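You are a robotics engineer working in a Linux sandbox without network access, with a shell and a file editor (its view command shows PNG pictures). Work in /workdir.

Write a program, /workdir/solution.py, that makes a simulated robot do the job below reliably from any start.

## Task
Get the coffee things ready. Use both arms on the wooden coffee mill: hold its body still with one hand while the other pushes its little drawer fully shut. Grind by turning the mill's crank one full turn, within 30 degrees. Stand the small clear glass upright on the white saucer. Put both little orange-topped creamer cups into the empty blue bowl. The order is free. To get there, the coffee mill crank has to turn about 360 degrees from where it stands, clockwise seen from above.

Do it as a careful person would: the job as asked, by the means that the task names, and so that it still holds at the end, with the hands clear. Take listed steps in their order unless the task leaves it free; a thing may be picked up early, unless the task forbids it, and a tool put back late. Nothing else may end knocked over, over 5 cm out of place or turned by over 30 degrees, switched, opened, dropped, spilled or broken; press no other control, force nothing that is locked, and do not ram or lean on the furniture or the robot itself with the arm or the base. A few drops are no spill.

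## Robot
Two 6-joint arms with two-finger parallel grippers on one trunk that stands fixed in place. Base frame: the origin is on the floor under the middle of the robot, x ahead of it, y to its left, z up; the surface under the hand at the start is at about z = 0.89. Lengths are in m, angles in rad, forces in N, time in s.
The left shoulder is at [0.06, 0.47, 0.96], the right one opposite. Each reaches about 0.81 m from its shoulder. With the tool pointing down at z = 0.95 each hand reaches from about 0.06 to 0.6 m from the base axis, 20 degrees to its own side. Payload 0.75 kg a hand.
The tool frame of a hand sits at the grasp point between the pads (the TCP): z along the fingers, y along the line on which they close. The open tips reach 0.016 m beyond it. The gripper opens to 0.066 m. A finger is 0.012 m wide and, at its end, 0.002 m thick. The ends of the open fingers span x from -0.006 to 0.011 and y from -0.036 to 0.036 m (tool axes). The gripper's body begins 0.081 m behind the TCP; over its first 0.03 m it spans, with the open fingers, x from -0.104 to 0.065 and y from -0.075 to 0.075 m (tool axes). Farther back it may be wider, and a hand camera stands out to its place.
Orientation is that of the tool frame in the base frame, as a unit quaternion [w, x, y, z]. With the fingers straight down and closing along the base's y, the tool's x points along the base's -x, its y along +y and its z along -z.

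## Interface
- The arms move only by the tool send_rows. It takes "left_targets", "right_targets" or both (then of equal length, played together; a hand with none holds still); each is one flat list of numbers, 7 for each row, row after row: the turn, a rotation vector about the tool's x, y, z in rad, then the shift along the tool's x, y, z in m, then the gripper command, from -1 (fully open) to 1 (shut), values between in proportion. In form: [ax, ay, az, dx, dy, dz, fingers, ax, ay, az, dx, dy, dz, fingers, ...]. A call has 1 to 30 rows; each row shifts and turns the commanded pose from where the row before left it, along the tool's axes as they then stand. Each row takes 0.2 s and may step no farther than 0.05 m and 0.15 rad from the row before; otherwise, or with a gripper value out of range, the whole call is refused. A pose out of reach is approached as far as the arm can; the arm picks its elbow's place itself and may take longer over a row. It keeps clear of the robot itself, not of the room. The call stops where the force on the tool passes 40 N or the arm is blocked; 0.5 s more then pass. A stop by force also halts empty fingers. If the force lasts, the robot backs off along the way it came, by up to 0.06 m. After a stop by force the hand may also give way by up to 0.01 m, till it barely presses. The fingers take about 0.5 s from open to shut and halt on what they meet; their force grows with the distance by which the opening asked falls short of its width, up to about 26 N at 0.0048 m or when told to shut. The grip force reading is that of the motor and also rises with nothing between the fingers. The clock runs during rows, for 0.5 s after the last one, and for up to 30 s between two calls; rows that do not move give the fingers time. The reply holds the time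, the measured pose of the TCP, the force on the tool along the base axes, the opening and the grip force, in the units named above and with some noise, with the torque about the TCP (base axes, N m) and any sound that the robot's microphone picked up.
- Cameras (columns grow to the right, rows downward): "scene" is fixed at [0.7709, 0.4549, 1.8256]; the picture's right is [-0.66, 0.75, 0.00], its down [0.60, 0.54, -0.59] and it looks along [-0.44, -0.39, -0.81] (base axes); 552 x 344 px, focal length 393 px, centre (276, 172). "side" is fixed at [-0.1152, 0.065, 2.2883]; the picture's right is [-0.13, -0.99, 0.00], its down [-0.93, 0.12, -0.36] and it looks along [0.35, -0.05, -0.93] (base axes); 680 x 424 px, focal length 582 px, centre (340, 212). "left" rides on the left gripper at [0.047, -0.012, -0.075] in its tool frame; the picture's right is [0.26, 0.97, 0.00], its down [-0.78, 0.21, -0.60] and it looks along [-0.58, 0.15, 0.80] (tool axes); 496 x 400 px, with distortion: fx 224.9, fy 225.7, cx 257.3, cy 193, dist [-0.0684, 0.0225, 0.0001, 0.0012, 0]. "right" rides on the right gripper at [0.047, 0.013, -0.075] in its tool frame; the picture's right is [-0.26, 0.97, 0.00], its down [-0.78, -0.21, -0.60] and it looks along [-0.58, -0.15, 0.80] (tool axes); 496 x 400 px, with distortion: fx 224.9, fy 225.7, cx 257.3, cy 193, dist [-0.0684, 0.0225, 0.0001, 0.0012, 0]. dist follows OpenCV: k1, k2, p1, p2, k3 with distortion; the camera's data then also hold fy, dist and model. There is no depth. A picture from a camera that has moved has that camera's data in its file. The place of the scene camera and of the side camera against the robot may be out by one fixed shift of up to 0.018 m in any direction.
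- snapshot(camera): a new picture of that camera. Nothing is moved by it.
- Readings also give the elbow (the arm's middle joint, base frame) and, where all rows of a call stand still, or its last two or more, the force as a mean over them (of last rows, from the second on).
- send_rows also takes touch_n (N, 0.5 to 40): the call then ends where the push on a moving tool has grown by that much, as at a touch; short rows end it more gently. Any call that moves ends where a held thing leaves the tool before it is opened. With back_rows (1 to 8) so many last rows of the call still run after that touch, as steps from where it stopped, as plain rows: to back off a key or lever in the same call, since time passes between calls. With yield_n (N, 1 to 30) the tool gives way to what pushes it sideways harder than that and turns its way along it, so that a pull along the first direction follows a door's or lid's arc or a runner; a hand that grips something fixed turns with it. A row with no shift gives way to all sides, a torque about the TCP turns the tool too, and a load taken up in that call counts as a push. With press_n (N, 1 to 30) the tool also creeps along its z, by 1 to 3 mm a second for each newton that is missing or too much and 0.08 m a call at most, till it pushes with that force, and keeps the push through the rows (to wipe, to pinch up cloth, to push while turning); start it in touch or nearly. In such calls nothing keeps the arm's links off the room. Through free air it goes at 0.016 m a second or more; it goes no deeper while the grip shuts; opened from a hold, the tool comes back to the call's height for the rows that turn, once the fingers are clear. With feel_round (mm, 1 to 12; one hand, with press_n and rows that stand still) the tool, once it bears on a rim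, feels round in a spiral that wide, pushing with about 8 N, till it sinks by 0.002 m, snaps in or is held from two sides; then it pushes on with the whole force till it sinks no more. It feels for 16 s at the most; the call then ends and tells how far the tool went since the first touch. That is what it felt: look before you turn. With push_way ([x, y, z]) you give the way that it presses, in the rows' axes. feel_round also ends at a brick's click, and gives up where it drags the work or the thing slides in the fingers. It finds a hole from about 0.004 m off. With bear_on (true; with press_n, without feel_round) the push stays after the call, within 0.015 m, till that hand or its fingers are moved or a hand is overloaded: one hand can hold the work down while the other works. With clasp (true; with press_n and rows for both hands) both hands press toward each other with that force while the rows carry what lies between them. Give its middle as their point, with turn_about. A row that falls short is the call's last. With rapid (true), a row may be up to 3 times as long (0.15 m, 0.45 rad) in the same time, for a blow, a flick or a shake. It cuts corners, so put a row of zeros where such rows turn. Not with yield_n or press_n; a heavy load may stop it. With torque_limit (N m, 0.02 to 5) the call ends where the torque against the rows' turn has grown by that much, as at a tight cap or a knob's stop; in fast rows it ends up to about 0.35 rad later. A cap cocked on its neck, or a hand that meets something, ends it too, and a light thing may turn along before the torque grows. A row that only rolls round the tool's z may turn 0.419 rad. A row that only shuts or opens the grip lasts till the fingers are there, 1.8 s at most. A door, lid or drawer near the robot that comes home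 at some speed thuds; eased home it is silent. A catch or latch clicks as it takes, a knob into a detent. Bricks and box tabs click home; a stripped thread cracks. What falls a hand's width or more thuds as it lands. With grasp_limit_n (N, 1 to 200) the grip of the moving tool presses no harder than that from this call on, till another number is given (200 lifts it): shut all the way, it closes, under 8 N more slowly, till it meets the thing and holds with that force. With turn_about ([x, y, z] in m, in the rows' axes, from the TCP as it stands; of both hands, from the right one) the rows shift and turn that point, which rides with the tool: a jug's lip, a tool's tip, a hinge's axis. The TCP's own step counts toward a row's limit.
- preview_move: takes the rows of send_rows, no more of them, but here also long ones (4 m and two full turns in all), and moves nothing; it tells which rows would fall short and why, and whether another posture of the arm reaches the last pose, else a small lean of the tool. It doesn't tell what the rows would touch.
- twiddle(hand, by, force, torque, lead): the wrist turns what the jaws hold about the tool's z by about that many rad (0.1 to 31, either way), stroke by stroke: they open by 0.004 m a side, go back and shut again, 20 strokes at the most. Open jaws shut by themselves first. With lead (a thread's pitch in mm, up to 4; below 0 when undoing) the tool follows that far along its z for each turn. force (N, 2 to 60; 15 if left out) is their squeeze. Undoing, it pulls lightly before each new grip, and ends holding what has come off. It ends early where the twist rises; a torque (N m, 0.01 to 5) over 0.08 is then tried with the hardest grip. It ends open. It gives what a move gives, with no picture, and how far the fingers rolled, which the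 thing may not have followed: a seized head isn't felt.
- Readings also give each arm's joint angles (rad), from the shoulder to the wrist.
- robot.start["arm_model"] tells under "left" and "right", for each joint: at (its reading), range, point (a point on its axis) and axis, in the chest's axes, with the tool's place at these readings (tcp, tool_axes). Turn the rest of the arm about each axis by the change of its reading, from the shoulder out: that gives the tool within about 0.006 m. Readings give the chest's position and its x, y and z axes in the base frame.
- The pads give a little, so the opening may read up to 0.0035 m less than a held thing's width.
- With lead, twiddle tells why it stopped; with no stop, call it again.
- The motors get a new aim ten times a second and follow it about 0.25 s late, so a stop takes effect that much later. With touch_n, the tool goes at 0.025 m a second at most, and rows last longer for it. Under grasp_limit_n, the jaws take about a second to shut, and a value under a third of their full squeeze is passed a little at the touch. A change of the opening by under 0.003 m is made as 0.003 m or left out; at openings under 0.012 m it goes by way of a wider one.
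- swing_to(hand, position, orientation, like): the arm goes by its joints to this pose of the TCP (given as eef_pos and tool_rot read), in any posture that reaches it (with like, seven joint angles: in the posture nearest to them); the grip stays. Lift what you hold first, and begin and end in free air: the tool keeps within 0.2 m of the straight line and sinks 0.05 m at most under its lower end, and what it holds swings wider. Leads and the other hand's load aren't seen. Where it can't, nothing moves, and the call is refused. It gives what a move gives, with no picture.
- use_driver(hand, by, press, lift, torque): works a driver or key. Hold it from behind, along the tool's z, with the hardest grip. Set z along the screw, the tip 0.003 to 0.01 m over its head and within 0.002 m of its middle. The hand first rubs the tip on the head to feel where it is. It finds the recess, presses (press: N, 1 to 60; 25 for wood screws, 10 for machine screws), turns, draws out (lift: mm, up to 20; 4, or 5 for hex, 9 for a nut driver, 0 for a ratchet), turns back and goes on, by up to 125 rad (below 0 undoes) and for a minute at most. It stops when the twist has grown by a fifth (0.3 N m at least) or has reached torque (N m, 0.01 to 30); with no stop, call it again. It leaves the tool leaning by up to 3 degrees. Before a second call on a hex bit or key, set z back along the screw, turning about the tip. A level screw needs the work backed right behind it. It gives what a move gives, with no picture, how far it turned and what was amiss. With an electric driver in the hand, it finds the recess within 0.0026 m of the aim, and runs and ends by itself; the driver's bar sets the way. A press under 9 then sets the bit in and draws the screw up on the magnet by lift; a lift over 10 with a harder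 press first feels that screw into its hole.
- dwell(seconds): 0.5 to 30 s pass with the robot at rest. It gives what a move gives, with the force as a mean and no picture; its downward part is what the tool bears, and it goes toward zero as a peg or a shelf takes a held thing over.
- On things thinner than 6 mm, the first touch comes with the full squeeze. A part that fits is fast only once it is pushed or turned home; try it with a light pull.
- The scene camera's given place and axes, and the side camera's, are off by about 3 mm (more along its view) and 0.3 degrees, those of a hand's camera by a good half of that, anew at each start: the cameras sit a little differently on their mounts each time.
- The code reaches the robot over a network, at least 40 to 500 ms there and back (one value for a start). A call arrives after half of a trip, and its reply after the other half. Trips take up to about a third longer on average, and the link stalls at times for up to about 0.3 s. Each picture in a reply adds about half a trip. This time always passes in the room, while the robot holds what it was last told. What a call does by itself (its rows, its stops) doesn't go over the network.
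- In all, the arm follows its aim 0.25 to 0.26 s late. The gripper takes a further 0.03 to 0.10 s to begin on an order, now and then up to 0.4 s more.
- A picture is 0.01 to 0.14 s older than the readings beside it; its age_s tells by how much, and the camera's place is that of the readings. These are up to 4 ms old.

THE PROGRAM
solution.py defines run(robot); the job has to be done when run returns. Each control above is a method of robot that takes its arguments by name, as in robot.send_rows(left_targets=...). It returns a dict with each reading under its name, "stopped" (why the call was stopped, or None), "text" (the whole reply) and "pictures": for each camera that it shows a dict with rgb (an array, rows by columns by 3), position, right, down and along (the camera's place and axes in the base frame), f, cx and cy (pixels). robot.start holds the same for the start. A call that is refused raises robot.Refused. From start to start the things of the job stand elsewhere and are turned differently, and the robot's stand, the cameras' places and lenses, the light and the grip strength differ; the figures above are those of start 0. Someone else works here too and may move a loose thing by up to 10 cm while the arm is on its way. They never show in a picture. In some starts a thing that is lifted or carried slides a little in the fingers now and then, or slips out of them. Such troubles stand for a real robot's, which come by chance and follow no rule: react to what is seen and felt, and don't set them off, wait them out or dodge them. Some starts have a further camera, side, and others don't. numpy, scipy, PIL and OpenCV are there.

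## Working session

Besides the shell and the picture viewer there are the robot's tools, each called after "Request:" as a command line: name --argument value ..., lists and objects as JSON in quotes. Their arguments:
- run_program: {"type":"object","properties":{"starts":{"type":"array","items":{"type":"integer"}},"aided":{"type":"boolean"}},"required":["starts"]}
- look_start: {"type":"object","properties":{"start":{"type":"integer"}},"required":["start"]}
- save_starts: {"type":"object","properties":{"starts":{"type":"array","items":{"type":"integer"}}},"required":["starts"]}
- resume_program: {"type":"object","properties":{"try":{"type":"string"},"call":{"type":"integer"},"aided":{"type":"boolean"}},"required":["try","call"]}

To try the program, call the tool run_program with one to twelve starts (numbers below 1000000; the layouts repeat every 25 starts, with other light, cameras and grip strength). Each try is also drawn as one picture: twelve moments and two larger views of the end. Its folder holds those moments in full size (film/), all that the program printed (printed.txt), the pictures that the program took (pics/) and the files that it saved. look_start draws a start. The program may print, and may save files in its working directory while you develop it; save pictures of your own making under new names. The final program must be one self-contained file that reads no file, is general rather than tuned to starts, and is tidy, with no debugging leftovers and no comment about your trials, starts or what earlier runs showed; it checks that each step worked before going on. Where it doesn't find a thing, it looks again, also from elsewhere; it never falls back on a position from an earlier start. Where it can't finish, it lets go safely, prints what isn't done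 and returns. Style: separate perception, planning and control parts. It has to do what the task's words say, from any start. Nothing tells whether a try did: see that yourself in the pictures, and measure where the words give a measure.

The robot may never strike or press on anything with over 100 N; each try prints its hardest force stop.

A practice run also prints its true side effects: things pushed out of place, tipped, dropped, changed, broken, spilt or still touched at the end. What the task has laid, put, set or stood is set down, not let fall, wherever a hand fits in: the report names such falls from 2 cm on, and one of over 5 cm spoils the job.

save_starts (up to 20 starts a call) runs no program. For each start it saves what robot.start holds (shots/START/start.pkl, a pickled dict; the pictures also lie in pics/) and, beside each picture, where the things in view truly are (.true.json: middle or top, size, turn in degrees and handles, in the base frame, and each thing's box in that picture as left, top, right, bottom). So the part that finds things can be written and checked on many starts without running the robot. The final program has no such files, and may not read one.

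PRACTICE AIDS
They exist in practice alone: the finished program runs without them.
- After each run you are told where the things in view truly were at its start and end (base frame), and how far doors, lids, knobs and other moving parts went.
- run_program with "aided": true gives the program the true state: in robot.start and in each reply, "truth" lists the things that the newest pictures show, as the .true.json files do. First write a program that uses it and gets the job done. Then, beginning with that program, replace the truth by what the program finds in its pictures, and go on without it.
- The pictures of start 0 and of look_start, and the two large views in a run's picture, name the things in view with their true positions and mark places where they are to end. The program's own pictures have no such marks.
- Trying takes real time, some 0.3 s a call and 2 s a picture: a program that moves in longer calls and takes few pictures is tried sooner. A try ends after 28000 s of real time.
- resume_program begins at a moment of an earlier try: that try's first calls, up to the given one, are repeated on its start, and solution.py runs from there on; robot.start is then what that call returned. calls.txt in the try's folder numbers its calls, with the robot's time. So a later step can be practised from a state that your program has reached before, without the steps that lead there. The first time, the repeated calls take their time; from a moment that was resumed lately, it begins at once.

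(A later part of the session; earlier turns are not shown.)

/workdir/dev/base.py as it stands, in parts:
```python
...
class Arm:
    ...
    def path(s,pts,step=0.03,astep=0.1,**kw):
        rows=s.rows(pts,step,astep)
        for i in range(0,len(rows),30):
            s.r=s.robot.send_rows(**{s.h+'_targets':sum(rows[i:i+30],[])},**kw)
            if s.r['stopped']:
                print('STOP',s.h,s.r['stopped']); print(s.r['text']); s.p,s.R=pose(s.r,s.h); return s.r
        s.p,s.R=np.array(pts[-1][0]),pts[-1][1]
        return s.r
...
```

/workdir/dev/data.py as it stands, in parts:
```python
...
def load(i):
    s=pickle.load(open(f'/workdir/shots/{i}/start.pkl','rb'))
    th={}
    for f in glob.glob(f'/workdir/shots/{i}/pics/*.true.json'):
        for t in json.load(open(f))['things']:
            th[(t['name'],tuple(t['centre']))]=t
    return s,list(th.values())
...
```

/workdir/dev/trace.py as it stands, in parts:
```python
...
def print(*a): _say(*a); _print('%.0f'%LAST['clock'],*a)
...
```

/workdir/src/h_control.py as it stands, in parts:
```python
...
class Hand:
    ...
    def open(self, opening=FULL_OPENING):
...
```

```bash
cd /workdir && cat src/j_steps.py; cat dev/rp.py dev/mv.py dev/sub.py dev/build.sh dev/hook.py dev/trace.py
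```

```text
# ======================================================================================
# The job: the cups and the glass
# ======================================================================================

class Carry:
    """Takes one thing from the table to its holder."""
    kind = close_up = None

    def __init__(self, bench):
        self.bench, self.scene = bench, bench.scene
        self.grip, self.holder = GRIPS[self.kind], HOLDERS[self.kind]
        self.hand = self.grasp = None

    def run(self):
        foot = self.bench.find(self.kind)
        solids = self.scene.solids(without=[foot])
        self.hand, self.grasp = self.bench.choose(
            lambda hand: plan_carry(hand.arm, self.kind, foot, partial(self.plan_release, hand.arm), solids, self.bench.bias))
        self.bench.park(self.bench.other(self.hand))
        self.hand.open()
        self.bench.travel(self.hand, self.grip.above(self.grasp))
        self.scene.forget(self.kind, foot, 0.03)
        try:
            self.pick_up()
            self.bring()
            self.set_down()
        except Setback:
            self.give_up()
            raise

    def pick_up(self):
        hand = self.hand
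        self.aim_anew()
        hand.follow([self.grip.short_of(self.grasp, 0.05)], 0.012)
        self.aim_anew()
        hand.approach(partial(self.grip.short_of, self.grasp), 0, 0.05)
        hand.shut(self.grip.force)
        if not self.grip.openings[0] < hand.opening < self.grip.openings[1]:
            raise Setback(f"the fingers missed the {self.kind.name}")
        hand.load = self.kind
        hand.shift(0.03 * UP)

    def aim_anew(self):
        foot = self.grasp.position - self.grip.height * UP
        seen = locate_ahead(self.hand.view(), self.close_up, foot)
        if seen is None:
            raise Setback(f"the {self.kind.name} is no longer in front of the hand")
        self.grasp = replace(self.grasp, position=seen + self.grip.height * UP)

    def bring(self):
        """Brings the thing to just short of the holder, and sees from there where that is."""
        for _ in range(3):
            known = self.scene.feet[self.holder][0]
            self.bench.travel(self.hand, self.hover(known), 0.02)
            seen = locate(self.hand.view(), self.holder, known, 0.12, least_seen=0.2)
            if not seen:
                break
            self.scene.note(self.holder, seen[0])
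            if level_distance(seen[0], known) < 0.02:
                return
        raise Setback(f"the {self.holder.name} is not where it was")

    def release(self):
        return required(self.plan_release(self.hand.arm, self.grasp.tilt), f"set the {self.kind.name} down")

    def give_up(self):
        """Puts the thing back if it is still held, and gets clear."""
        hand = self.hand
        self.scene.note(self.kind, self.grasp.position - self.grip.height * UP)
        if hand.load and not hand.dropped():
            clear = TABLE_Z + self.holder.height + self.grip.height + 0.03
            hand.shift(max(clear - hand.pose.position[2], 0) * UP)
            self.bench.travel(hand, self.grasp.shifted(0.025 * UP), 0.02)
            hand.glide(self.grasp.shifted(0.008 * UP))
            hand.press(-UP, 0.03)
        hand.open()
        hand.shift(self.grip.short_of(hand.aim, 0.04).position - hand.aim.position, 0.06 * UP)


class CupCarry(Carry):
    kind, close_up = CUP, CUP_FROM_LOW_DOWN

    def __init__(self, bench, inside):
        super().__init__(bench)
        self.offsets = [foot - self.scene.feet[BOWL][0] for foot in inside]

    def plan_release(self, arm, tilt):
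        bowl = self.scene.feet[BOWL][0]
        inside = [bowl + offset for offset in self.offsets]
        return plan_cup_release(arm, bowl, inside, tilt, self.scene.solids(without=[bowl] + inside))

    def hover(self, bowl):
        entry = self.release()[0]
        return replace(entry, position=bowl - 0.045 * heading(entry.yaw) + (BOWL_HEIGHT + 0.018 + self.grip.height) * UP)

    def set_down(self):
        hand, poses = self.hand, self.release()
        hand.follow([poses[0].shifted((hand.aim.position[2] - poses[0].position[2]) * UP)], 0.012)
        for pose in poses:
            hand.glide(pose)
        hand.open(CUP_RELEASE_OPENING)
        hand.shift(0.05 * UP, -0.03 * hand.aim.axes[:, 2])


class GlassCarry(Carry):
    kind, close_up = GLASS, GLASS

    def plan_release(self, arm, tilt):
        saucer = self.scene.feet[SAUCER][0]
        return plan_grip(arm, self.grip, saucer + SAUCER_FLOOR * UP, tilt, self.scene.solids(without=[saucer]))

    def hover(self, saucer):
        release = self.release()
        return release.shifted(0.04 * UP - 0.05 * heading(release.yaw))

    def set_down(self):
        hand, release = self.hand, self.release()
        hand.follow([release.shifted(0.04 * UP), release.shifted(0.022 * UP)], 0.012)
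        hand.glide(release.shifted(0.012 * UP))
        if not hand.press(-UP, 0.036):
            raise Setback("the glass met no saucer")
        hand.open()
        self.scene.note(GLASS, release.position - self.grip.height * UP)
        hand.shift(self.grip.short_of(hand.aim, 0.06).position - hand.aim.position, 0.04 * UP)


def cups_in_bowl(bench):
    """Looks into the bowl, and gives the feet of the cups in it."""
    scene = bench.scene
    bowl = bench.find(BOWL)
    _, offsets = best(locate_in_bowl(view, bowl) for view in [bench.last_view] + bench.fixed_views())
    inside = [bowl + offset for offset in offsets]
    scene.feet[CUP] = (inside + scene.loose(CUP))[:CUP.count]
    return inside


def put_cups_in_bowl(bench):
    for carries_left in range(CUP.count, -1, -1):
        inside = cups_in_bowl(bench)
        if len(inside) == CUP.count:
            return
        if carries_left:
            CupCarry(bench, inside).run()
    raise Setback("a creamer cup has not stayed in the bowl")


def glass_is_on_saucer(bench):
    saucer = bench.find(SAUCER)
    bench.scene.forget(GLASS, saucer, SAUCER_RADIUS)
    found = locate(bench.last_view, GLASS_ON_SAUCER, saucer + SAUCER_FLOOR * UP, 0.025, least_seen=0.3)
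    for foot in found:
        bench.scene.note(GLASS, foot)
    return bool(found)


def stand_glass_on_saucer(bench):
    if not glass_is_on_saucer(bench):
        GlassCarry(bench).run()
        if not glass_is_on_saucer(bench):
            raise Setback("the glass doesn't stand on the saucer")


# ======================================================================================
# The job: the mill
# ======================================================================================

DRAWER_SHUT = 0.003
FULL_TURN, TURN_SLACK = 2 * np.pi, np.radians(10)


def shut_drawer(bench):
    if bench.check_mill().drawer < DRAWER_SHUT:
        return
    pusher = bench.nearer(bench.scene.mill.point(0.3, 0, 0))
    holder = bench.other(pusher)
    hold = come_to_post(bench, holder)
    try:
        holder.approach(hold.backed, 0, 0.07)
        holder.press(-UP, 0.03)
        holder.shut(20)
        if not POST_RADIUS < holder.opening < 4 * POST_RADIUS:
            raise Setback("the fingers missed the post of the mill")
        push_drawer(bench, pusher)
    finally:
        holder.let_go(HOLD_OPENING)
    if bench.check_mill().drawer > DRAWER_SHUT:
        raise Setback("the drawer is still open")


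def mill_in_front(bench, hand, model):
    """The mill as this hand sees it from close by."""
    found = locate_mill_ahead(hand.view(), model, bench.scene.mill)
    if found is None:
        raise Setback("the coffee mill is no longer in front of the hand")
    return found


def come_to_post(bench, hand):
    """Brings the hand before the post of the mill's frame, and gives the pose that holds it."""
    bench.check_mill(hand)
    hold = required(plan_hold(hand.arm, bench.check_crank(hand), bench.scene.solids(), bench.bias), "hold the mill")
    hand.open(HOLD_OPENING)
    bench.travel(hand, hold.backed(0.07))
    return replace(hold, position=mill_in_front(bench, hand, MILL_FROM_BEHIND).point(POST_X, 0, HOLD_HEIGHT))


def push_drawer(bench, hand):
    scene = bench.scene
    way = required(plan_push(hand.arm, scene.mill, scene.solids(mill=False) + crank_solids(scene.mill)), "push the drawer")
    before = scene.mill.drawer + 0.045
    hand.open(PUSH_OPENING)
    bench.travel(hand, push_pose(scene.mill, before, *way))
    mill = mill_in_front(bench, hand, MILL_FROM_FRONT)
    try:
        hand.approach(lambda out: push_pose(mill, out, *way), 0.012, before)
        hand.press(-heading(mill.yaw), 0.045)
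        scene.mill = replace(scene.mill, drawer=0.0)
    finally:
        hand.shift(0.05 * heading(mill.yaw))


class Grinding:
    """Turns the crank stroke by stroke, and keeps count of how far it has gone."""

    def __init__(self):
        self.first = None  # the crank's first angle against the mill's body
        self.turned = 0.0

    @property
    def remaining(self):
        return FULL_TURN - self.turned

    def count(self, bench, mill):
        angle = mill.crank - mill.yaw
        self.first = angle if self.first is None else self.first
        self.turned += wrap(self.first - angle - self.turned)
        bench.scene.mill = mill

    def __call__(self, bench):
        hand = bench.nearer(bench.scene.mill.foot)
        for slack in TURN_SLACK * np.array([1.4, 1.4, 2]):
            bench.check_mill(hand)
            self.count(bench, bench.check_crank(hand))
            if self.remaining < slack:
                return
            hand = self.go_round(bench, hand)
        raise Setback("the crank doesn't come round")

    def go_round(self, bench, last):
        """Makes strokes till the turn is full, and gives the hand that made the last one."""
        def plan(hand):
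            cost, stroke = plan_stroke(hand.arm, bench.scene.mill, self.remaining, bench.scene.solids(mill=False))
            return cost + 0.4 * (hand is not last), stroke

        for _ in range(14):
            if self.remaining < TURN_SLACK:
                break
            hand, stroke = bench.choose(plan)
            if hand is not last:
                bench.check_mill(hand)
            self.make_stroke(bench, hand, stroke)
            last = hand
        return last

    def see_knob(self, bench, hand):
        """Counts up to where the knob is now. Gives the mill, shifted to carry it just there."""
        scene = bench.scene
        knob = locate_knob(hand.view(), scene.mill)
        if knob is None:
            raise Setback("the crank's knob is not in front of the hand")
        self.count(bench, with_knob(scene.mill, knob))
        return replace(scene.mill, foot=scene.mill.foot + knob - scene.mill.knob())

    def make_stroke(self, bench, hand, stroke):
        hand.open(KNOB_OPENING)
        bench.travel(hand, stroke.at(bench.scene.mill, 0)[0].backed(KNOB_SHORT))
        mill = self.see_knob(bench, hand)
        if self.remaining < TURN_SLACK:
            return
        try:
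            hand.approach(stroke.at(mill, 0)[0].backed, 0.02, KNOB_SHORT)
            mill = self.see_knob(bench, hand)
            hand.approach(stroke.at(mill, 0)[0].backed, 0, 0.016)
            hand.shut(12)
            if not 0.016 < hand.opening < 0.032:
                raise Setback("the fingers missed the crank's knob")
            shares = np.linspace(0, min(self.remaining / stroke.sweep, 1), 9)[1:]
            self.lead_knob(hand, [stroke.at(mill, share)[0] for share in shares])
            self.count(bench, replace(bench.scene.mill, crank=with_knob(mill, hand.pose.position).crank))
        finally:
            hand.let_go(KNOB_OPENING)
        self.see_knob(bench, hand)

    @staticmethod
    def lead_knob(hand, poses):
        """If the knob slips out on the way, the stroke is merely a shorter one."""
        lag = hand.aim.position - hand.pose.position
        try:
            hand.follow([pose.shifted(lag) for pose in poses], 0.012)
        except Setback as setback:
            print("A stroke ended early:", setback)


# ======================================================================================
# The job as a whole
# ======================================================================================

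def attempt(bench, step):
    """Does a step, looking over the table anew after each setback. True if it is done."""
    for bench.bias in (0.0, 0.35, -0.35, 0.15, -0.15, 0.0):
        try:
            if not bench.scene.complete():
                bench.survey()
            step(bench)
            return True
        except Setback as setback:
            print("Setback:", setback)
    return False


def run(robot):
    bench = Bench(robot)
    steps = {"the creamer cups are not in the bowl": put_cups_in_bowl,
             "the glass is not to be seen": lambda bench: bench.find(GLASS),
             "the mill's drawer is not shut": shut_drawer,
             "the crank has not gone round": Grinding(),
             "the glass is not on the saucer": stand_glass_on_saucer,
             "the hands are not back at rest": Bench.park_both}
    for complaint, step in steps.items():
        if not attempt(bench, step):
            print("Not done:", complaint)
from lib import *
KINDS={k.name:k for k in (CUP,BOWL,SAUCER,GLASS)}; KINDS.update(low=CUP_FROM_LOW_DOWN,on=GLASS_ON_SAUCER,front=MILL_FROM_FRONT,behind=MILL_FROM_BEHIND)
_c={}
def runlog(tag):
    if tag not in _c:
        n,s=tag.split('_'); _c[tag]=pickle.load(open(f'/workdir/runs/{int(n):03d}_start{s}/log.pkl','rb'))['log']
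    return _c[tag]
FITS=[]; _fit=fit
def fit(view,model,*a,**k):
    r=_fit(view,model,*a,**k); FITS.append((model,r,a[0])); return r
import lib; lib.fit=fit
def arg(a): return KINDS[a] if isinstance(a,str) else Place(**a) if isinstance(a,dict) else a
def replay(tag,i):
    e=runlog(tag)[i]; v=hv(e); FITS.clear(); res=[]
    for c in e.get('calls',[]):
        res.append((c[0],getattr(lib,c[0])(v,*map(arg,c[1]),**(c[2] if len(c)>2 else {}))))
    return e,v,res
if __name__=='__main__':
    ims=[];labs=[]
    for spec in sys.argv[3:]:
        tag,idx=spec.split(':')
        for i in eval('['+idx+']'):
            e,v,res=replay(tag,i)
            print(tag,i,[(n,r is not None and not (isinstance(r,list) and not r)) for n,r in res],[('%.2f %.2f'%(f.support,f.seen),np.degrees(f.skew).round(1).tolist(),((f.place.foot-p.foot)*1e3).round().tolist()) for m,f,p in FITS])
            im=overlay(v,[(m,f.place,f.skew,(0,255,0)) for m,f,p in FITS]+[(m,p,np.zeros(3),(255,0,0)) for m,f,p in FITS],2)
            im=im[:int(800*.75)]
            ims.append(cv2.resize(im,None,fx=float(sys.argv[2])/2,fy=float(sys.argv[2])/2,interpolation=cv2.INTER_AREA)[::-1,::-1].copy()); labs.append(f'{tag} {i}')
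    mont(ims,int(sys.argv[1]),'/workdir/dev/m.png',labs)
import sys,glob,pickle,numpy as np
np.set_printoptions(precision=3,suppress=True,linewidth=200)
M=pickle.load(open(glob.glob(f'/workdir/runs/{int(sys.argv[1]):03d}_*{sys.argv[4] if len(sys.argv)>4 else ""}')[0]+'/moves.pkl','rb'))
for m in M:
    if float(sys.argv[2])<=m['t']<=float(sys.argv[3]):
        print(m['side'][0],'%.0f'%m['t'],m['n'],m['pos']-[0,0,.89],'err',((m['pos']-m['aim'][0])*1e3).round().astype(int),'lead',((m['cmd']-m['aim'][0])*1e3).round().astype(int),'y%.0f/%.0f t%.0f/%.0f'%tuple(np.degrees([m['yaw'],m['aim'][1],m['tilt'],m['aim'][2]])),'s%.3f'%m['stretch'],'F%.0f'%np.linalg.norm(m['F']),'w%.3f'%m['w'],' '.join(m['extra'])[:150])
def sub(f,a,b):
    f='/workdir/src/'+[n for n in __import__('os').listdir('/workdir/src') if n.startswith(f+'_')][0]
    s=open(f).read(); assert s.count(a)==1,(f,s.count(a),a); open(f,'w').write(s.replace(a,b))
def between(f,a,b,new):
    f='/workdir/src/'+[n for n in __import__('os').listdir('/workdir/src') if n.startswith(f+'_')][0]
    s=open(f).read(); i=s.index(a); j=s.index(b,i) if b else len(s); open(f,'w').write(s[:i]+new+s[j:])
#!/bin/bash
# build.sh [extra dev files...] : concatenates src/*.py and the extras into solution.py
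cd /workdir
python - "$@" <<'P'
import glob,sys
parts=[open(f).read().strip('\n') for f in sorted(glob.glob('src/*.py'))+['dev/'+a for a in sys.argv[1:]]]
open('solution.py','w').write('\n\n\n'.join(parts)+'\n')
P
python -m py_compile solution.py && wc -l solution.py
import pickle
np.set_printoptions(precision=4,suppress=True,linewidth=170)
QUIET=False; LOG=[]; TRUTH={}; LAST={}
class Spy:
    def __init__(s,robot):
        s._r=robot; s.start=robot.start; s.Refused=robot.Refused; s._note(robot.start); s.n=0
    def _note(s,r):
        if 'clock' in r: LAST.update({k:v for k,v in r.items() if k not in('pictures','arm_model')})
        if r.get('truth'):
            for n in {t['name'] for t in r['truth']}: TRUTH[n]=[t for t in r['truth'] if t['name']==n]
    def __getattr__(s,name):
        def call(**kw):
            r=getattr(s._r,name)(**kw); s._note(r); s.n+=1
            if name=='snapshot':
                c=kw['camera']; pic=dict(r['pictures'][c])
                LOG.append(dict(tag='%s %d'%(c,s.n),h=c,cam=c,pic=pic,r=dict(LAST),truth={k:list(v) for k,v in TRUTH.items()}))
            if r.get('stopped') and not QUIET: print('   !! stopped',s.n,r['stopped'])
            return r
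        return call
def dump(robot): pickle.dump(dict(log=LOG,start=robot.start),open('log.pkl','wb'))
def true_foot(n,k=0): return np.array(TRUTH[n][k]['centre'][:2]+[TABLE_Z])
def brief(n): return [{k:v for k,v in t.items() if k not in('name','size','box','handles','axis','pivot','moves','shut_open')} for t in TRUTH.get(n,[])]
def show(h,tag=''): print('  ',tag,h.side,'t',LAST['clock'],'p',h.pose.position,'lag',((h.pose.position-h.aim.position)*1e3).round(1),'F',LAST[h.side+'_wrist_force'],'w',h.opening,LAST[h.side+'_grip_force'])
def _err(name,foot):
    if name not in TRUTH: return '?'
    d=min((np.array(foot)-np.array(t['centre'][:2]+[TABLE_Z]) for t in TRUTH[name]),key=np.linalg.norm)
    return (d*1e3).round().astype(int).tolist()
_NAMES={'creamer cup':'creamer cup','blue bowl':'cereal bowl','saucer':'saucer','glass':'small glass'}
_TR=open('trace.txt','w'); _print=print
def _say(*a): _print('%4.0f #%d'%(LAST['clock'],len(LOG)-1),*a,file=_TR,flush=True)
def print(*a): _say(*a); _print('%.0f'%LAST['clock'],*a)
def _wrap(name,after):
    f=globals()[name]
    def g(*a,**k):
        r=f(*a,**k); LOG[-1].setdefault('calls',[]).append((name,[('low' if x is CUP_FROM_LOW_DOWN else 'on' if x is GLASS_ON_SAUCER else x.name) if isinstance(x,Kind) else 'front' if x is MILL_FROM_FRONT else 'behind' if x is MILL_FROM_BEHIND else vars(x) if isinstance(x,Place) else x for x in a[1:]],k)); after(r,*a,**k); return r
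    globals()[name]=g
def _now(n): return TRUTH[n][0]['now'] if n in TRUTH else 0
_wrap('locate',lambda r,v,kind,*a,**k:_say(kind.name,[_err(_NAMES[kind.name],f) for f in r]))
_wrap('locate_ahead',lambda r,v,kind,*a,**k:_say('ahead',kind.name,r is not None and _err(_NAMES[kind.name],r)))
_wrap('locate_in_bowl',lambda r,v,b:_say('inbowl %.2f'%r[0],[(o[:2]*1e3).round().astype(int).tolist() for o in r[1]]))
_wrap('locate_mill',lambda r,*a:_say('mill',r and (_err('hand coffee mill',r.foot),'yaw %.0f dr %.1f/%.1f'%(np.degrees(r.yaw),r.drawer*1e3,_now('coffee mill drawer')*1e3))))
_wrap('locate_mill_ahead',lambda r,*a:_say('mill ahead',r and (_err('hand coffee mill',r.foot),'yaw %.0f'%np.degrees(r.yaw))))
_wrap('locate_crank',lambda r,*a:_say('crank',r and '%.0f/%.0f'%((90-np.degrees(r.crank-r.yaw))%360,_now('coffee mill crank'))))
_wrap('locate_knob',lambda r,v,m:_say('knob',r is not None and (((r-m.knob())*1e3).round().astype(int).tolist(),'cr %.0f/%.0f'%((90-np.degrees(with_knob(m,r).crank-m.yaw))%360,_now('coffee mill crank')))))
_shut=Hand.shut
def _shut2(h,f): _shut(h,f); _say('shut',h.side,h.opening,'tilt %.0f'%np.degrees(h.pose.tilt),'z %.0f'%((h.pose.position[2]-TABLE_Z)*1e3))
Hand.shut=_shut2
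_press=Hand.press
def _press2(h,way,far,*a):
    p=h.pose.position; r=_press(h,way,far,*a); _say('press',r,'%.0f'%((h.pose.position-p)@way*1e3),'lag %.0f'%((h.aim.position-h.pose.position)@way*1e3)); return r
Hand.press=_press2
_send=Hand._send; MOVES=[]
def _send2(h,rows,**o):
    c=h._commanded[0]; a=h.aim
    try: _send(h,rows,**o)
    finally:
        extra=[l for l in LAST['text'].split('\n') if not l.startswith(('left_','right_','clock','chest','truth')) and l.strip() and 'joints allow' not in l and 'stops so far' not in l]
        if extra and not LAST['stopped']: _say('   ',str(extra)[:160])
        MOVES.append(dict(side=h.side,t=LAST['clock'],n=len(rows),cmd=c,aim=(a.position,a.yaw,a.tilt),pos=h.pose.position,yaw=h.pose.yaw,tilt=h.pose.tilt,F=LAST[h.side+'_wrist_force'],w=h.opening,extra=extra,q=LAST[h.side+'_joint angles'],stretch=h.arm.stretch(h.pose),ways=h.slack.ways))
Hand._send=_send2
_run=run
def run(robot):
    robot=Spy(robot)
    try: _run(robot)
    finally: dump(robot); pickle.dump(MOVES,open('moves.pkl','wb'))
```

```bash
cd /workdir && cat runs/027_start45/trace.txt | grep -v knob | cut -c1-170; python dev/mv.py 27 350 385 start45; cd dev; python rp.py 3 1 27_45:2,9,48,49,50,51
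```

```text
   9 #2 blue bowl [[0, -1, -4]]
  12 #4 inbowl 0.88 [[5, -43]]
  12 #4 inbowl 0.73 []
  12 #4 inbowl 0.55 []
  16 #5 creamer cup [[4, 2, -4]]
  22 #6 ahead creamer cup [0, -2, 1]
  25 #7 ahead creamer cup [-1, -2, 0]
  36 #7 shut left 0.0462 tilt 23 z 35
  41 #8 blue bowl [[-1, -3, -2]]
  55 #9 blue bowl [[0, -1, -4]]
  58 #11 inbowl 0.87 [[-15, 7], [5, -43]]
  58 #11 inbowl 0.73 [[-19, 7]]
  58 #11 inbowl 0.53 [[-15, 5]]
  63 #12 glass [[0, 3, 7]]
  70 #13 mill ([-1, -9, 1], 'yaw 119 dr 59.2/60.0')
  82 #14 mill ([3, 0, 3], 'yaw 119 dr 59.2/60.0')
  85 #15 crank 3/-0
  90 #16 mill ahead ([7, 2, 8], 'yaw 118')
 106 #16 press True 7 lag 4
 108 #16 shut right 0.0095 tilt 60 z 116
 113 #17 mill ahead ([-6, 0, -1], 'yaw 119')
 135 #17 press True 19 lag 6
 150 #18 mill ([0, 2, 1], 'yaw 120 dr -4.4/0.0')
 163 #19 mill ([1, -7, -3], 'yaw 120 dr -4.4/0.0')
 166 #20 crank 4/2
 180 #22 shut left 0.0248 tilt 45 z 237
 206 #25 shut left 0.0224 tilt 40 z 229
 232 #28 shut left 0.0235 tilt 50 z 232
 257 #31 shut left 0.0243 tilt 65 z 236
 282 #34 shut left 0.0248 tilt 60 z 232
 303 #37 shut left 0.0232 tilt 60 z 233
 324 #40 shut left 0.0251 tilt 50 z 232
 335 #42 mill ([1, -6, -3], 'yaw 121 dr -4.4/0.0')
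 338 #43 crank 3/362
 345 #44 saucer [[-2, -2, -2]]
 345 #44 glass []
 348 #45 glass [[-1, 1, 4]]
 351 #46 ahead glass [-1, -1, 8]
 354 #47 ahead glass [0, -2, 6]
 362 #47 shut right 0.0532 tilt 37 z 66
 367 #48 saucer [[1, -3, 2]]
 369 #49 saucer [[1, -3, 4]]
 371 #50 saucer [[3, -1, 8]]
 395 #50 press False 32 lag 12
 397 #50     ["right hand out of reach, approached as far as the arm can: row 1 (row 1: the arm can't take that pose from this posture; short by 0.0 m and 0.07 rad)"]
 400 #50 Setback: the saucer is not where it was
 404 #51 saucer [[1, -4, 1]]
 404 #51 glass []
 408 #52 glass [[0, 1, 4]]
 411 #53 ahead glass [6, -4, 7]
 414 #54 ahead glass [7, -3, 3]
 423 #54 shut right 0.0516 tilt 52 z 62
 428 #55 saucer [[13, 20, 0]]
 430 #56 saucer [[0, -4, 3]]
 432 #57 saucer [[-1, -5, 3]]
 444 #57 press True 11 lag 1
 451 #58 saucer [[2, -4, 1]]
 451 #58 glass [[3, -2, 10]]
r 351 6 [ 0.27  -0.233  0.132] err [ 0 -2 -2] lead [-2 -2  0] y49/49 t36/38 s0.298 F12 w0.066 
r 354 5 [ 0.27  -0.233  0.084] err [-2 -1 -2] lead [-2 -2 -6] y49/49 t37/38 s0.263 F7 w0.066 
r 356 1 [ 0.273 -0.233  0.083] err [-2 -2 -2] lead [2 2 1] y49/49 t37/38 s0.263 F12 w0.066 
r 357 3 [ 0.283 -0.221  0.078] err [-1 -3 -1] lead [2 2 1] y49/49 t37/38 s0.273 F11 w0.066 
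r 358 3 [ 0.293 -0.209  0.071] err [-1 -4 -2] lead [2 2 1] y49/49 t37/38 s0.281 F12 w0.066 
r 360 3 [ 0.304 -0.197  0.065] err [ 0 -4 -3] lead [2 2 1] y49/49 t37/38 s0.292 F12 w0.066 
r 362 1 [ 0.305 -0.196  0.066] err [ 1 -2 -2] lead [2 2 1] y49/49 t37/38 s0.293 F6 w0.053 
r 363 3 [ 0.305 -0.197  0.091] err [-1 -1 -5] lead [1 1 9] y49/49 t37/38 s0.307 F11 w0.053 
r 367 12 [ 0.475 -0.186  0.103] err [-3  0 -3] lead [2 1 2] y35/34 t37/38 s0.429 F17 w0.055 
r 369 3 [ 0.519 -0.175  0.105] err [-3 -1 -4] lead [2 1 3] y33/33 t37/38 s0.468 F19 w0.055 
r 371 3 [ 0.562 -0.16   0.108] err [-3 -1 -3] lead [2 1 4] y32/32 t37/38 s0.510 F22 w0.055 
r 373 1 [ 0.561 -0.161  0.106] err [-1 -1 -7] lead [-3 -2 17] y32/32 t36/38 s0.510 F23 w0.055 
r 378 21 [ 0.305 -0.195  0.101] err [ 1  2 10] lead [-2 -2 -6] y49/49 t39/38 s0.304 F18 w0.055 
r 380 4 [ 0.304 -0.195  0.078] err [ 2  3 13] lead [-2 -2 -6] y49/49 t40/38 s0.288 F16 w0.053 
r 382 3 [ 0.304 -0.195  0.075] err [ 2  3 13] lead [-2 -2 -6] y49/49 t39/38 s0.288 F22 w0.052 
r 383 3 [ 0.304 -0.195  0.073] err [ 2  4 15] lead [-2 -2 -6] y49/49 t40/38 s0.286 F25 w0.052 
r 385 3 [ 0.304 -0.195  0.07 ] err [ 2  4 14] lead [-2 -2 -6] y49/49 t40/38 s0.284 F24 w0.052 
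27_45 2 [('locate', True)] [('1.00 1.00', [-0.7, 1.9, -0.3], [-2.0, -2.0, -4.0])]
27_45 9 [('locate', True)] [('1.00 0.99', [-0.8, 1.9, -0.2], [-3.0, -3.0, -4.0])]
27_45 48 [('locate', True)] [('0.98 0.85', [-2.0, 0.5, 0.2], [-12.0, -6.0, 3.0]), ('0.10 0.77', [4.6, 1.0, -0.3], [-12.0, 3.0, 2.0])]
27_45 49 [('locate', True)] [('0.95 0.85', [-1.7, -0.3, -0.2], [1.0, -6.0, 2.0]), ('0.07 0.62', [-1.5, 0.8, 0.4], [-114.0, 18.0, 8.0])]
27_45 50 [('locate', True)] [('0.97 0.87', [-0.9, -1.5, 0.4], [1.0, -2.0, 4.0]), ('0.32 0.74', [-0.3, 2.7, -0.5], [-8.0, 1.0, -4.0])]
27_45 51 [('locate', True), ('locate', False)] [('1.00 1.00', [-2.3, 1.2, 0.3], [-7.0, -11.0, 1.0]), ('0.15 0.81', [-1.2, 1.5, 1.1], [-2.0, -3.0, 3.0])]
```

View /workdir/dev/m.png

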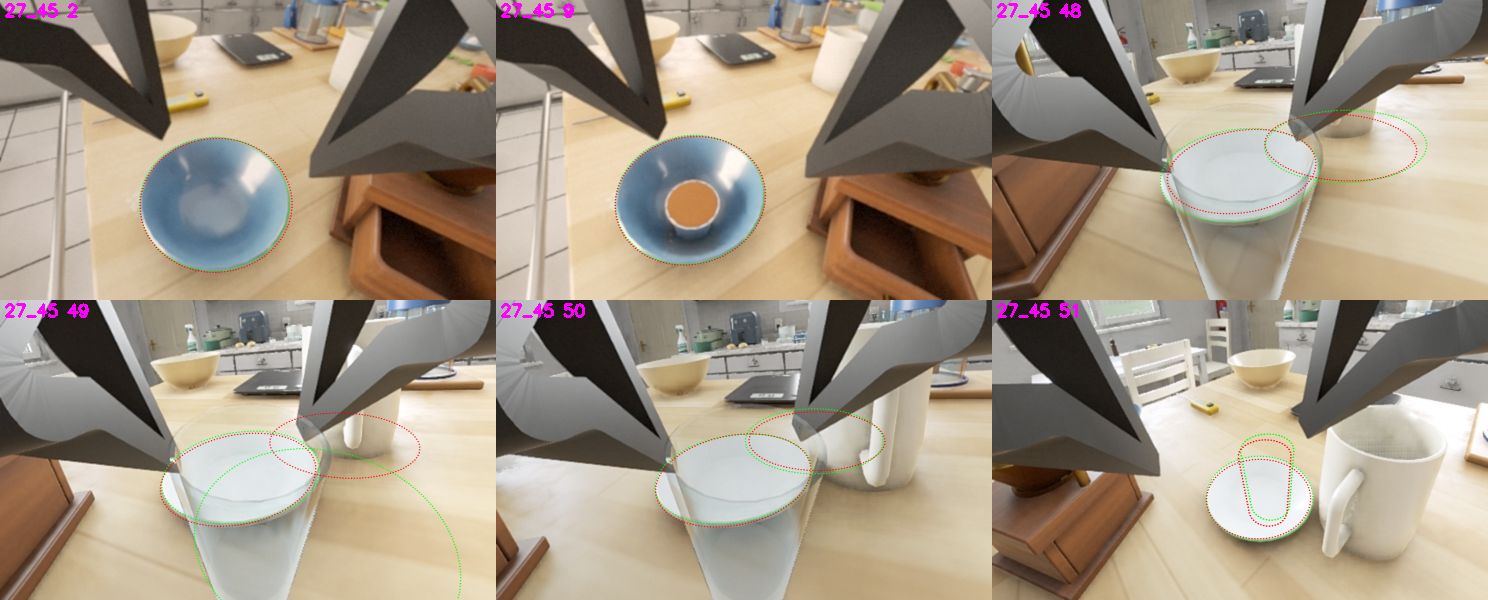

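```bash
cd /workdir && cat > dev/t40.py <<'E'
import glob,pickle,numpy as np,os
for d in sorted(glob.glob('/workdir/runs/0[12]*')):
    if not os.path.exists(d+'/moves.pkl'): continue
    M=pickle.load(open(d+'/moves.pkl','rb'))
    out=[]
    for side in ('left','right'):
        S=[m for m in M if m['side']==side]
        i=1
        while i<len(S):
            if S[i-1]['w']>0.063 and 0.03<S[i]['w']<0.06 and S[i]['n']==1 and S[i]['pos'][2]<0.97:
                j=i
                while j+1<len(S) and abs(S[j+1]['w']-S[j]['w'])<0.006: j+=1
                ws=np.array([m['w'] for m in S[i:j+1]])*1e3
                if ws[0]>50: out.append('G %.1f: %s'%(ws[0],' '.join('%.1f'%x for x in ws[1:]-ws[0])))
                elif np.abs(ws-ws[0])[:-1].max(initial=0)>0.8: out.append('c %.1f: %s'%(ws[0],' '.join('%.1f'%x for x in ws[1:]-ws[0])))
                i=j
            i+=1
    for o in out: print(d[-12:].split('/')[-1],o[:150])
E
python dev/t40.py
```

```text
015_start0 G 50.6: 0.0 0.0 0.0 0.0 0.0 0.0 0.0 0.0 0.0 0.0
016_start0 G 51.3: 0.0 0.0 0.0 0.0 0.0 0.0 0.0 0.0 0.0
016_start3 c 47.0: 0.0 -0.8 -0.8 -5.8 -6.1
016_start3 G 52.4: 0.0 0.0 -1.2 -1.2 -1.2 -1.2 -1.2 -1.2 -1.2
016_start6 c 46.5: 0.0 0.2 -5.2 -5.5 -5.5 -5.5
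016_start6 G 51.5: 0.0 0.0 0.0 0.0 0.0 0.0 0.0 0.0 0.0 0.0
016_start9 c 47.3: 0.0 -1.0 -1.2 -4.0 -4.1
016_start9 G 54.6: 0.0 -0.6 -0.6 -0.6 -0.6 -0.6 -0.6 -0.6 -0.6
017_start11 G 51.6: 0.0 0.0 0.0 0.0 0.0 0.0 0.0 0.0
017_start23 G 52.6: 0.0 0.0 0.0 0.0 0.0 0.0 0.0 0.0 -0.2
017_start3 G 52.4: 0.0 0.0 0.0 0.0 0.0 0.0 0.0 0.0 0.0
017_start7 c 47.1: 0.0 0.0 -0.4 -4.5 -4.7 -4.7 -4.7 -4.7 -4.7 -4.7 -4.7 -4.7 -4.7 -4.7 -4.7 -4.9 -5.1 -5.1
017_start7 G 53.4: 0.0 -0.2 -0.2 -0.2 -0.2 -0.2 -0.2 -0.2 -0.2
018_start1 G 52.0: 0.0 0.0 0.0 0.0 0.0 0.0 0.0
018_start10 G 51.7: 0.0 -0.5 -0.5 -0.5 -0.5 -0.5 -0.5 -0.5
018_start11 c 46.1: 0.0 0.0 0.0 -4.3 -4.3 -4.3
018_start11 G 54.8: 0.0 0.0 0.0 0.0 0.0 0.0 0.0 0.0 0.0
018_start13 G 51.3: 0.0 0.0 0.0 0.0 0.0 0.0 0.0 0.0 0.0
018_start2 G 52.8: -0.3 -0.3 -0.3 -0.3 -0.3 -0.3 -0.3 -0.3 -0.3
018_start23 c 47.3: 0.0 -1.8 -1.9 -2.1 -1.9
018_start23 G 53.6: 0.0 0.0 0.0 0.0 0.0 0.0 -0.9 -0.9 -0.9
018_start5 G 54.2: 0.0 0.0 0.0 0.0 0.0 0.0 0.0 0.0 0.0 -0.2
018_start7 c 46.9: 0.0 0.0 0.0 -5.7 -5.7 -5.7
018_start7 G 52.8: 0.0 0.0 0.0 0.0 0.0 0.0 0.0 0.0 0.0
020_start16 c 47.3: 0.0 0.6 0.6 0.6 0.6 0.6 -1.9 -4.0
022_start14 c 47.1: 0.0 -0.7 -0.7 -0.7 -1.1 -1.1 -1.1 -1.1
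022_start14 G 52.8: 0.0 0.0 0.0 0.0 0.0 0.0 0.0 0.0 -0.4
022_start15 c 46.0: 0.0 0.3 0.3 0.3 -0.5 -0.5 -1.5 -1.5
022_start15 G 53.0: 0.0 0.0 0.0 0.0 0.0 0.0 0.0 0.0 0.0
022_start18 G 51.5: 0.0 0.0 0.0 0.0 0.0 0.0 0.0 0.0
022_start19 G 54.9: 0.0 0.0 0.0 0.0 0.0 0.0 0.0 0.0 0.0
022_start21 G 54.0: 0.0 0.0 0.0 0.0 0.0 0.0 0.0 -0.1
022_start24 G 52.6: 0.0 0.0 0.0 0.0 0.0 0.0 0.0 0.0 0.0
022_start41 c 47.0: 0.0 -0.8 -0.8 -0.8 -0.8 -0.8 -0.8
022_start41 G 51.8: 0.0 0.0 0.0 0.0 0.0 0.0 0.0 0.0
022_start47 G 52.2: 0.0 0.0 0.0 0.0 0.0 0.0 0.0 0.0 0.0
024_start16 c 46.6: 0.0 -1.2 -1.2 -1.2 -1.2 -1.2 -1.2 -1.2
025_start11 G 54.2: 0.0 0.0 0.0 0.0 0.0 0.0 0.0 0.0 0.0
025_start14 G 52.8: 0.0 0.0 0.0 0.0 0.0 0.0 0.0 0.0 -0.7
025_start27 G 51.9: 0.0 0.0 0.0 0.0 0.0 0.0 0.0 0.0 0.0
025_start28 G 52.8: 0.0 0.0 0.0 0.0 0.0 0.0 0.0 0.0
025_start31 G 51.1: 0.0 0.0 0.0 0.0 0.0 0.0 0.0 0.0 0.0
025_start33 G 53.3: 0.0 0.0 0.0 0.0 0.0 0.0 0.0 -0.4 -0.4
025_start35 G 51.7: 0.0 0.0 0.0 0.0 0.0 0.0 0.0 0.0
025_start41 c 47.4: 0.0 -1.5 -1.5 -1.5 -1.5 -2.3 -2.3
025_start41 G 51.8: 0.0 0.0 0.0 0.0 0.0 0.0 0.0 0.0
026_start25 G 51.2: 0.0 0.0 0.0 0.0 0.0 0.0
026_start26 G 51.7: -0.4 -0.7 -0.7 -0.7 -0.7 -0.7 -0.7 -0.4
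026_start29 G 54.4: 0.0 0.0 0.0 0.0 0.0 0.0 0.0 0.0 0.0
026_start30 G 54.8: 0.0 0.0 0.0 0.0 0.0 0.0 0.0 0.0 0.0
026_start34 G 51.2: 0.0 0.0 0.0 0.0 0.0 0.0 0.0 0.0
026_start37 G 55.0: 0.0 0.0 0.0 0.0 0.0 0.0 0.0 0.0 0.0
026_start38 G 51.2: 0.0 0.0 0.0 0.0 0.0 0.0 0.0 0.0 0.0
026_start41 G 52.2: 0.0 -0.4 -0.4 -0.4 -0.4 -0.4 -0.4 -0.4 -0.4
027_start29 G 54.8: 0.0 0.0 0.0 0.0 0.0 0.0 0.0 0.0 0.0
027_start40 G 55.1: 0.0 0.0 0.0 0.0 0.0 0.0 0.0 0.0
027_start42 G 54.1: 0.0 0.0 0.0 0.0 0.0 0.0 0.0 0.0 0.0
027_start43 G 51.7: 1.8 1.5 1.5 1.5 1.3 1.3
027_start44 G 55.0: 0.0 0.0 0.0 0.0 0.0 0.0 0.0 0.0 0.0
027_start45 G 53.2: 0.0 1.9 1.9 1.9 1.9 1.9 -0.5 -0.8 -1.1 -1.4 -1.6 -2.2 -2.4 -2.7 -3.2 -3.8 -4.1
027_start45 G 51.6: 0.0 0.0 0.0 0.0 -0.3 -0.3 -0.3 -0.3 -0.3 -0.3 -0.3
027_start46 G 53.8: 0.0 0.0 -0.8 -0.8 -0.8 -0.8 -0.8 -1.0
027_start48 G 52.2: 0.0 0.0 0.0 0.0 0.0 0.0 0.0 0.0 -0.4
027_start49 G 55.4: 0.0 0.0 0.0 0.0 0.0 0.0 0.0 0.0
027_start57 G 54.5: 0.0 0.0 0.0 0.0 0.0 0.0 0.0 0.0
```

```bash
cd /workdir && head -22 runs/027_start57/trace.txt | cut -c1-170; python dev/mv.py 27 30 110 start57; cat dev/cups.py; cd dev; python rp.py 3 1 27_57:8,9,14,15; ls ../runs/027_start57
```

```text
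  10 #2 blue bowl [[0, -4, -11]]
  14 #4 inbowl 0.68 []
  14 #4 inbowl 0.82 []
  14 #4 inbowl 0.89 []
  18 #5 creamer cup [[5, 2, -9]]
  32 #6 ahead creamer cup [-12, 8, 1]
  34 #7 ahead creamer cup [-12, 8, 1]
  40 #7 shut right 0.0475 tilt 46 z 36
  52 #8 blue bowl [[1, 1, 1]]
  70 #9 blue bowl [[-1, -4, -11]]
  74 #11 inbowl 0.69 [[9, 9]]
  74 #11 inbowl 0.82 [[9, 9]]
  74 #11 inbowl 0.89 [[7, 9]]
  77 #12 creamer cup [[4, 3, -7]]
  83 #13 ahead creamer cup [-7, -4, -4]
  85 #14 ahead creamer cup [-7, -4, -4]
  92 #14 shut left 0.0461 tilt 52 z 28
  98 #15 blue bowl [[2, -3, -8]]
 110 #16 blue bowl [[-1, -4, -12]]
 114 #18 inbowl 0.70 [[-25, -5], [15, 3]]
 114 #18 inbowl 0.82 [[11, 5], [-43, 3]]
 114 #18 inbowl 0.89 [[9, 5], [-41, 5]]
r 32 24 [0.248 0.085 0.1  ] err [ 1 -2  5] lead [ 0 -2 -2] y23/23 t45/45 s0.532 F8 w0.066 
r 34 3 [0.249 0.098 0.08 ] err [ 0 -2  4] lead [0 2 5] y23/23 t45/45 s0.538 F23 w0.066 
r 35 1 [0.25  0.1   0.076] err [ 0 -2  4] lead [0 2 5] y23/23 t45/45 s0.539 F21 w0.066 
r 36 3 [0.258 0.105 0.063] err [ 0 -2  5] lead [0 2 5] y23/23 t45/45 s0.540 F21 w0.066 
r 38 3 [0.267 0.109 0.048] err [ 0 -1  4] lead [0 2 5] y23/23 t45/45 s0.542 F24 w0.066 
r 38 2 [0.275 0.112 0.035] err [-1 -1  4] lead [0 2 5] y23/23 t45/45 s0.544 F24 w0.066 
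r 40 1 [0.276 0.114 0.036] err [0 1 5] lead [0 2 5] y23/23 t46/45 s0.546 F6 w0.048 
r 42 3 [0.276 0.115 0.064] err [ 0  1 -2] lead [ 0  2 29] y23/23 t45/45 s0.552 F10 w0.048 
r 49 27 [ 0.567 -0.04   0.264] err [-1 -1  5] lead [0 0 5] y50/50 t59/58 s0.581 F33 w0.048 
r 52 11 [ 0.6   -0.056  0.104] err [-1 -1  4] lead [-1 -1 -2] y54/53 t60/60 s0.533 F8 w0.048 
r 54 4 [ 0.627 -0.02   0.105] err [ 1 -2  6] lead [1 1 7] y54/54 t60/60 s0.574 F27 w0.048 
r 55 2 [ 0.625 -0.019  0.092] err [ 1 -2  5] lead [-1 -1 -1] y54/54 t60/60 s0.572 F9 w0.048 
r 56 2 [ 0.629 -0.015  0.083] err [ 1 -2  5] lead [1 1 7] y54/54 t60/60 s0.574 F28 w0.048 
r 57 2 [ 0.631 -0.013  0.073] err [ 1 -3  6] lead [1 1 7] y54/54 t60/60 s0.575 F25 w0.048 
r 58 2 [ 0.634 -0.009  0.065] err [ 2 -3  9] lead [1 1 7] y54/54 t60/60 s0.578 F28 w0.048 
r 59 1 [ 0.634 -0.008  0.065] err [ 2 -2  9] lead [1 1 7] y54/54 t61/60 s0.578 F28 w0.056 
r 62 8 [ 0.618 -0.028  0.129] err [-1  1 -1] lead [-3 -2 26] y54/54 t60/60 s0.571 F34 w0.056 
r 67 21 [ 0.301 -0.471  0.268] err [ 1 -1 -2] lead [-4  0  1] y-0/0 t6/6 s0.454 F15 w0.056 
l 70 13 [0.48  0.084 0.205] err [-1  4  0] lead [ 1 -1  4] y-50/-50 t39/40 s0.531 F20 w0.066 
l 74 13 [0.301 0.468 0.269] err [ 1 -2 -1] lead [-2  0  6] y-0/0 t6/6 s0.454 F9 w0.066 
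l 77 10 [0.28  0.279 0.191] err [-1  3 -1] lead [ 1  0 -2] y-67/-68 t9/10 s0.413 F7 w0.066 
l 83 7 [0.317 0.296 0.096] err [-1  0 -1] lead [-2  0 -5] y-69/-69 t52/53 s0.252 F6 w0.066 
l 85 4 [0.315 0.27  0.07 ] err [ 0  2 -1] lead [-3  1 -5] y-69/-69 t52/53 s0.238 F8 w0.066 
l 87 3 [0.318 0.26  0.058] err [ 0  2 -1] lead [-3  1 -5] y-69/-69 t52/53 s0.237 F9 w0.066 
l 88 3 [0.322 0.251 0.044] err [ 0  2 -1] lead [-3  1 -5] y-69/-69 t52/53 s0.237 F7 w0.066 
l 89 3 [0.324 0.243 0.03 ] err [-1  2 -1] lead [-1  0 -3] y-69/-69 t52/53 s0.237 F9 w0.066 
l 92 1 [0.324 0.243 0.028] err [-1  2 -3] lead [-1  0 -3] y-69/-69 t52/53 s0.237 F11 w0.046 
l 93 3 [0.325 0.243 0.055] err [ 1  0 -3] lead [ 3 -1  8] y-69/-69 t52/53 s0.247 F12 w0.046 
l 98 18 [0.588 0.004 0.102] err [1 3 2] lead [ 1 -1  6] y-26/-26 t58/58 s0.561 F26 w0.046 
l 100 1 [ 0.592 -0.001  0.102] err [-1 -1  2] lead [ 1 -1  6] y-26/-26 t58/58 s0.568 F28 w0.046 
l 101 3 [0.593 0.001 0.083] err [-2  0  0] lead [-1  1 -1] y-26/-26 t57/58 s0.564 F8 w0.046 
l 102 1 [0.594 0.    0.076] err [-1  1  0] lead [-1  1 -1] y-26/-26 t57/58 s0.563 F9 w0.046 
l 103 2 [ 0.597 -0.003  0.072] err [-1  1  6] lead [ 1 -1  7] y-26/-26 t58/58 s0.566 F25 w0.046 
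l 104 2 [ 0.602 -0.007  0.06 ] err [ 0 -1  9] lead [ 1 -1  7] y-26/-26 t58/58 s0.569 F16 w0.043 
l 105 1 [ 0.603 -0.007  0.06 ] err [ 0 -2  8] lead [ 1 -1  7] y-26/-26 t58/58 s0.569 F18 w0.056 
l 108 8 [0.581 0.006 0.12 ] err [ 1  2 -6] lead [-2  3 25] y-25/-26 t57/58 s0.562 F32 w0.056 
l 110 5 [0.484 0.074 0.204] err [ 2 -3  0] lead [-3  3 21] y-50/-51 t40/40 s0.535 F15 w0.056 
_sd=CupCarry.set_down
def _state(h,tag):
    h.robot.snapshot(camera='scene'); LOG.pop()
    b=np.array(TRUTH['cereal bowl'][0]['centre']); b[2]=TABLE_Z; f=heading(h.aim.yaw); s=heading(h.aim.yaw+np.pi/2)
    loc=lambda p:[int(round(x*1e3)) for x in ((p-b)@f,(p-b)@s,p[2]-TABLE_Z)]
    _say('  ',tag,'tcp',loc(h.pose.position),'aim',loc(h.aim.position),[(loc(np.array(t['centre'])),t['tilt']) for t in TRUTH['creamer cup'] if level_distance(t['centre'],b)<.12],'bowl',TRUTH['cereal bowl'][0]['tilt'])
def _sd2(self):
    h=self.hand; f=Hand._send
    def g(hh,rows,**o):
        try: f(hh,rows,**o)
        finally: _state(hh,'w%.0f'%(hh.opening*1e3))
    e,*_,r=self.release(); b=self.scene.feet[BOWL][0]; _say('   plan tilt %.0f->%.0f'%(np.degrees(self.grasp.tilt),np.degrees(r.tilt)),((e.position-b)*1e3).round(),((r.position-b)*1e3).round())
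    _state(h,'hover'); Hand._send=g
    try: _sd(self)
    finally: Hand._send=f
CupCarry.set_down=_sd2
def _run(robot):
    bench=Bench(robot); bench.survey()
    for k in range(3):
        try: put_cups_in_bowl(bench); break
        except Setback as s:
            print('Setback',s)
            if 'front' not in str(s): break
27_57 8 [('locate', True)] [('0.65 1.00', [1.8, 3.4, 0.4], [-7.0, -11.0, 12.0]), ('0.20 1.00', [-2.1, -0.3, 0.1], [-23.0, -30.0, -3.0])]
27_57 9 [('locate', True)] [('1.00 1.00', [-2.9, 0.6, 0.1], [10.0, -17.0, -11.0])]
27_57 14 [('locate_ahead', True)] [('0.91 1.00', [-2.0, -0.1, 0.0], [0.0, 1.0, 0.0]), ('0.92 1.00', [-2.0, -0.1, 0.0], [0.0, -2.0, 0.0]), ('0.90 1.00', [-1.9, -0.1, 0.1], [-9.0, 13.0, 7.0]), ('0.88 1.00', [-1.9, -0.1, 0.1], [-24.0, 28.0, 14.0]), ('0.92 1.00', [-2.0, -0.0, 0.0], [6.0, -20.0, -7.0]), ('0.53 0.76', [-11.8, -0.5, -0.0], [2.0, -2.0, 7.0]), ('0.48 0.55', [-1.1, -4.2, 0.2], [20.0, -14.0, -0.0])]
27_57 15 [('locate', True)] [('0.81 0.79', [-3.3, 1.3, 0.1], [-5.0, -3.0, 3.0]), ('0.35 0.96', [1.0, -1.0, 0.6], [65.0, -8.0, 12.0])]
calls.txt
film
film.png
log.pkl
moves.pkl
pics
printed.txt
solution.py
trace.txt
```

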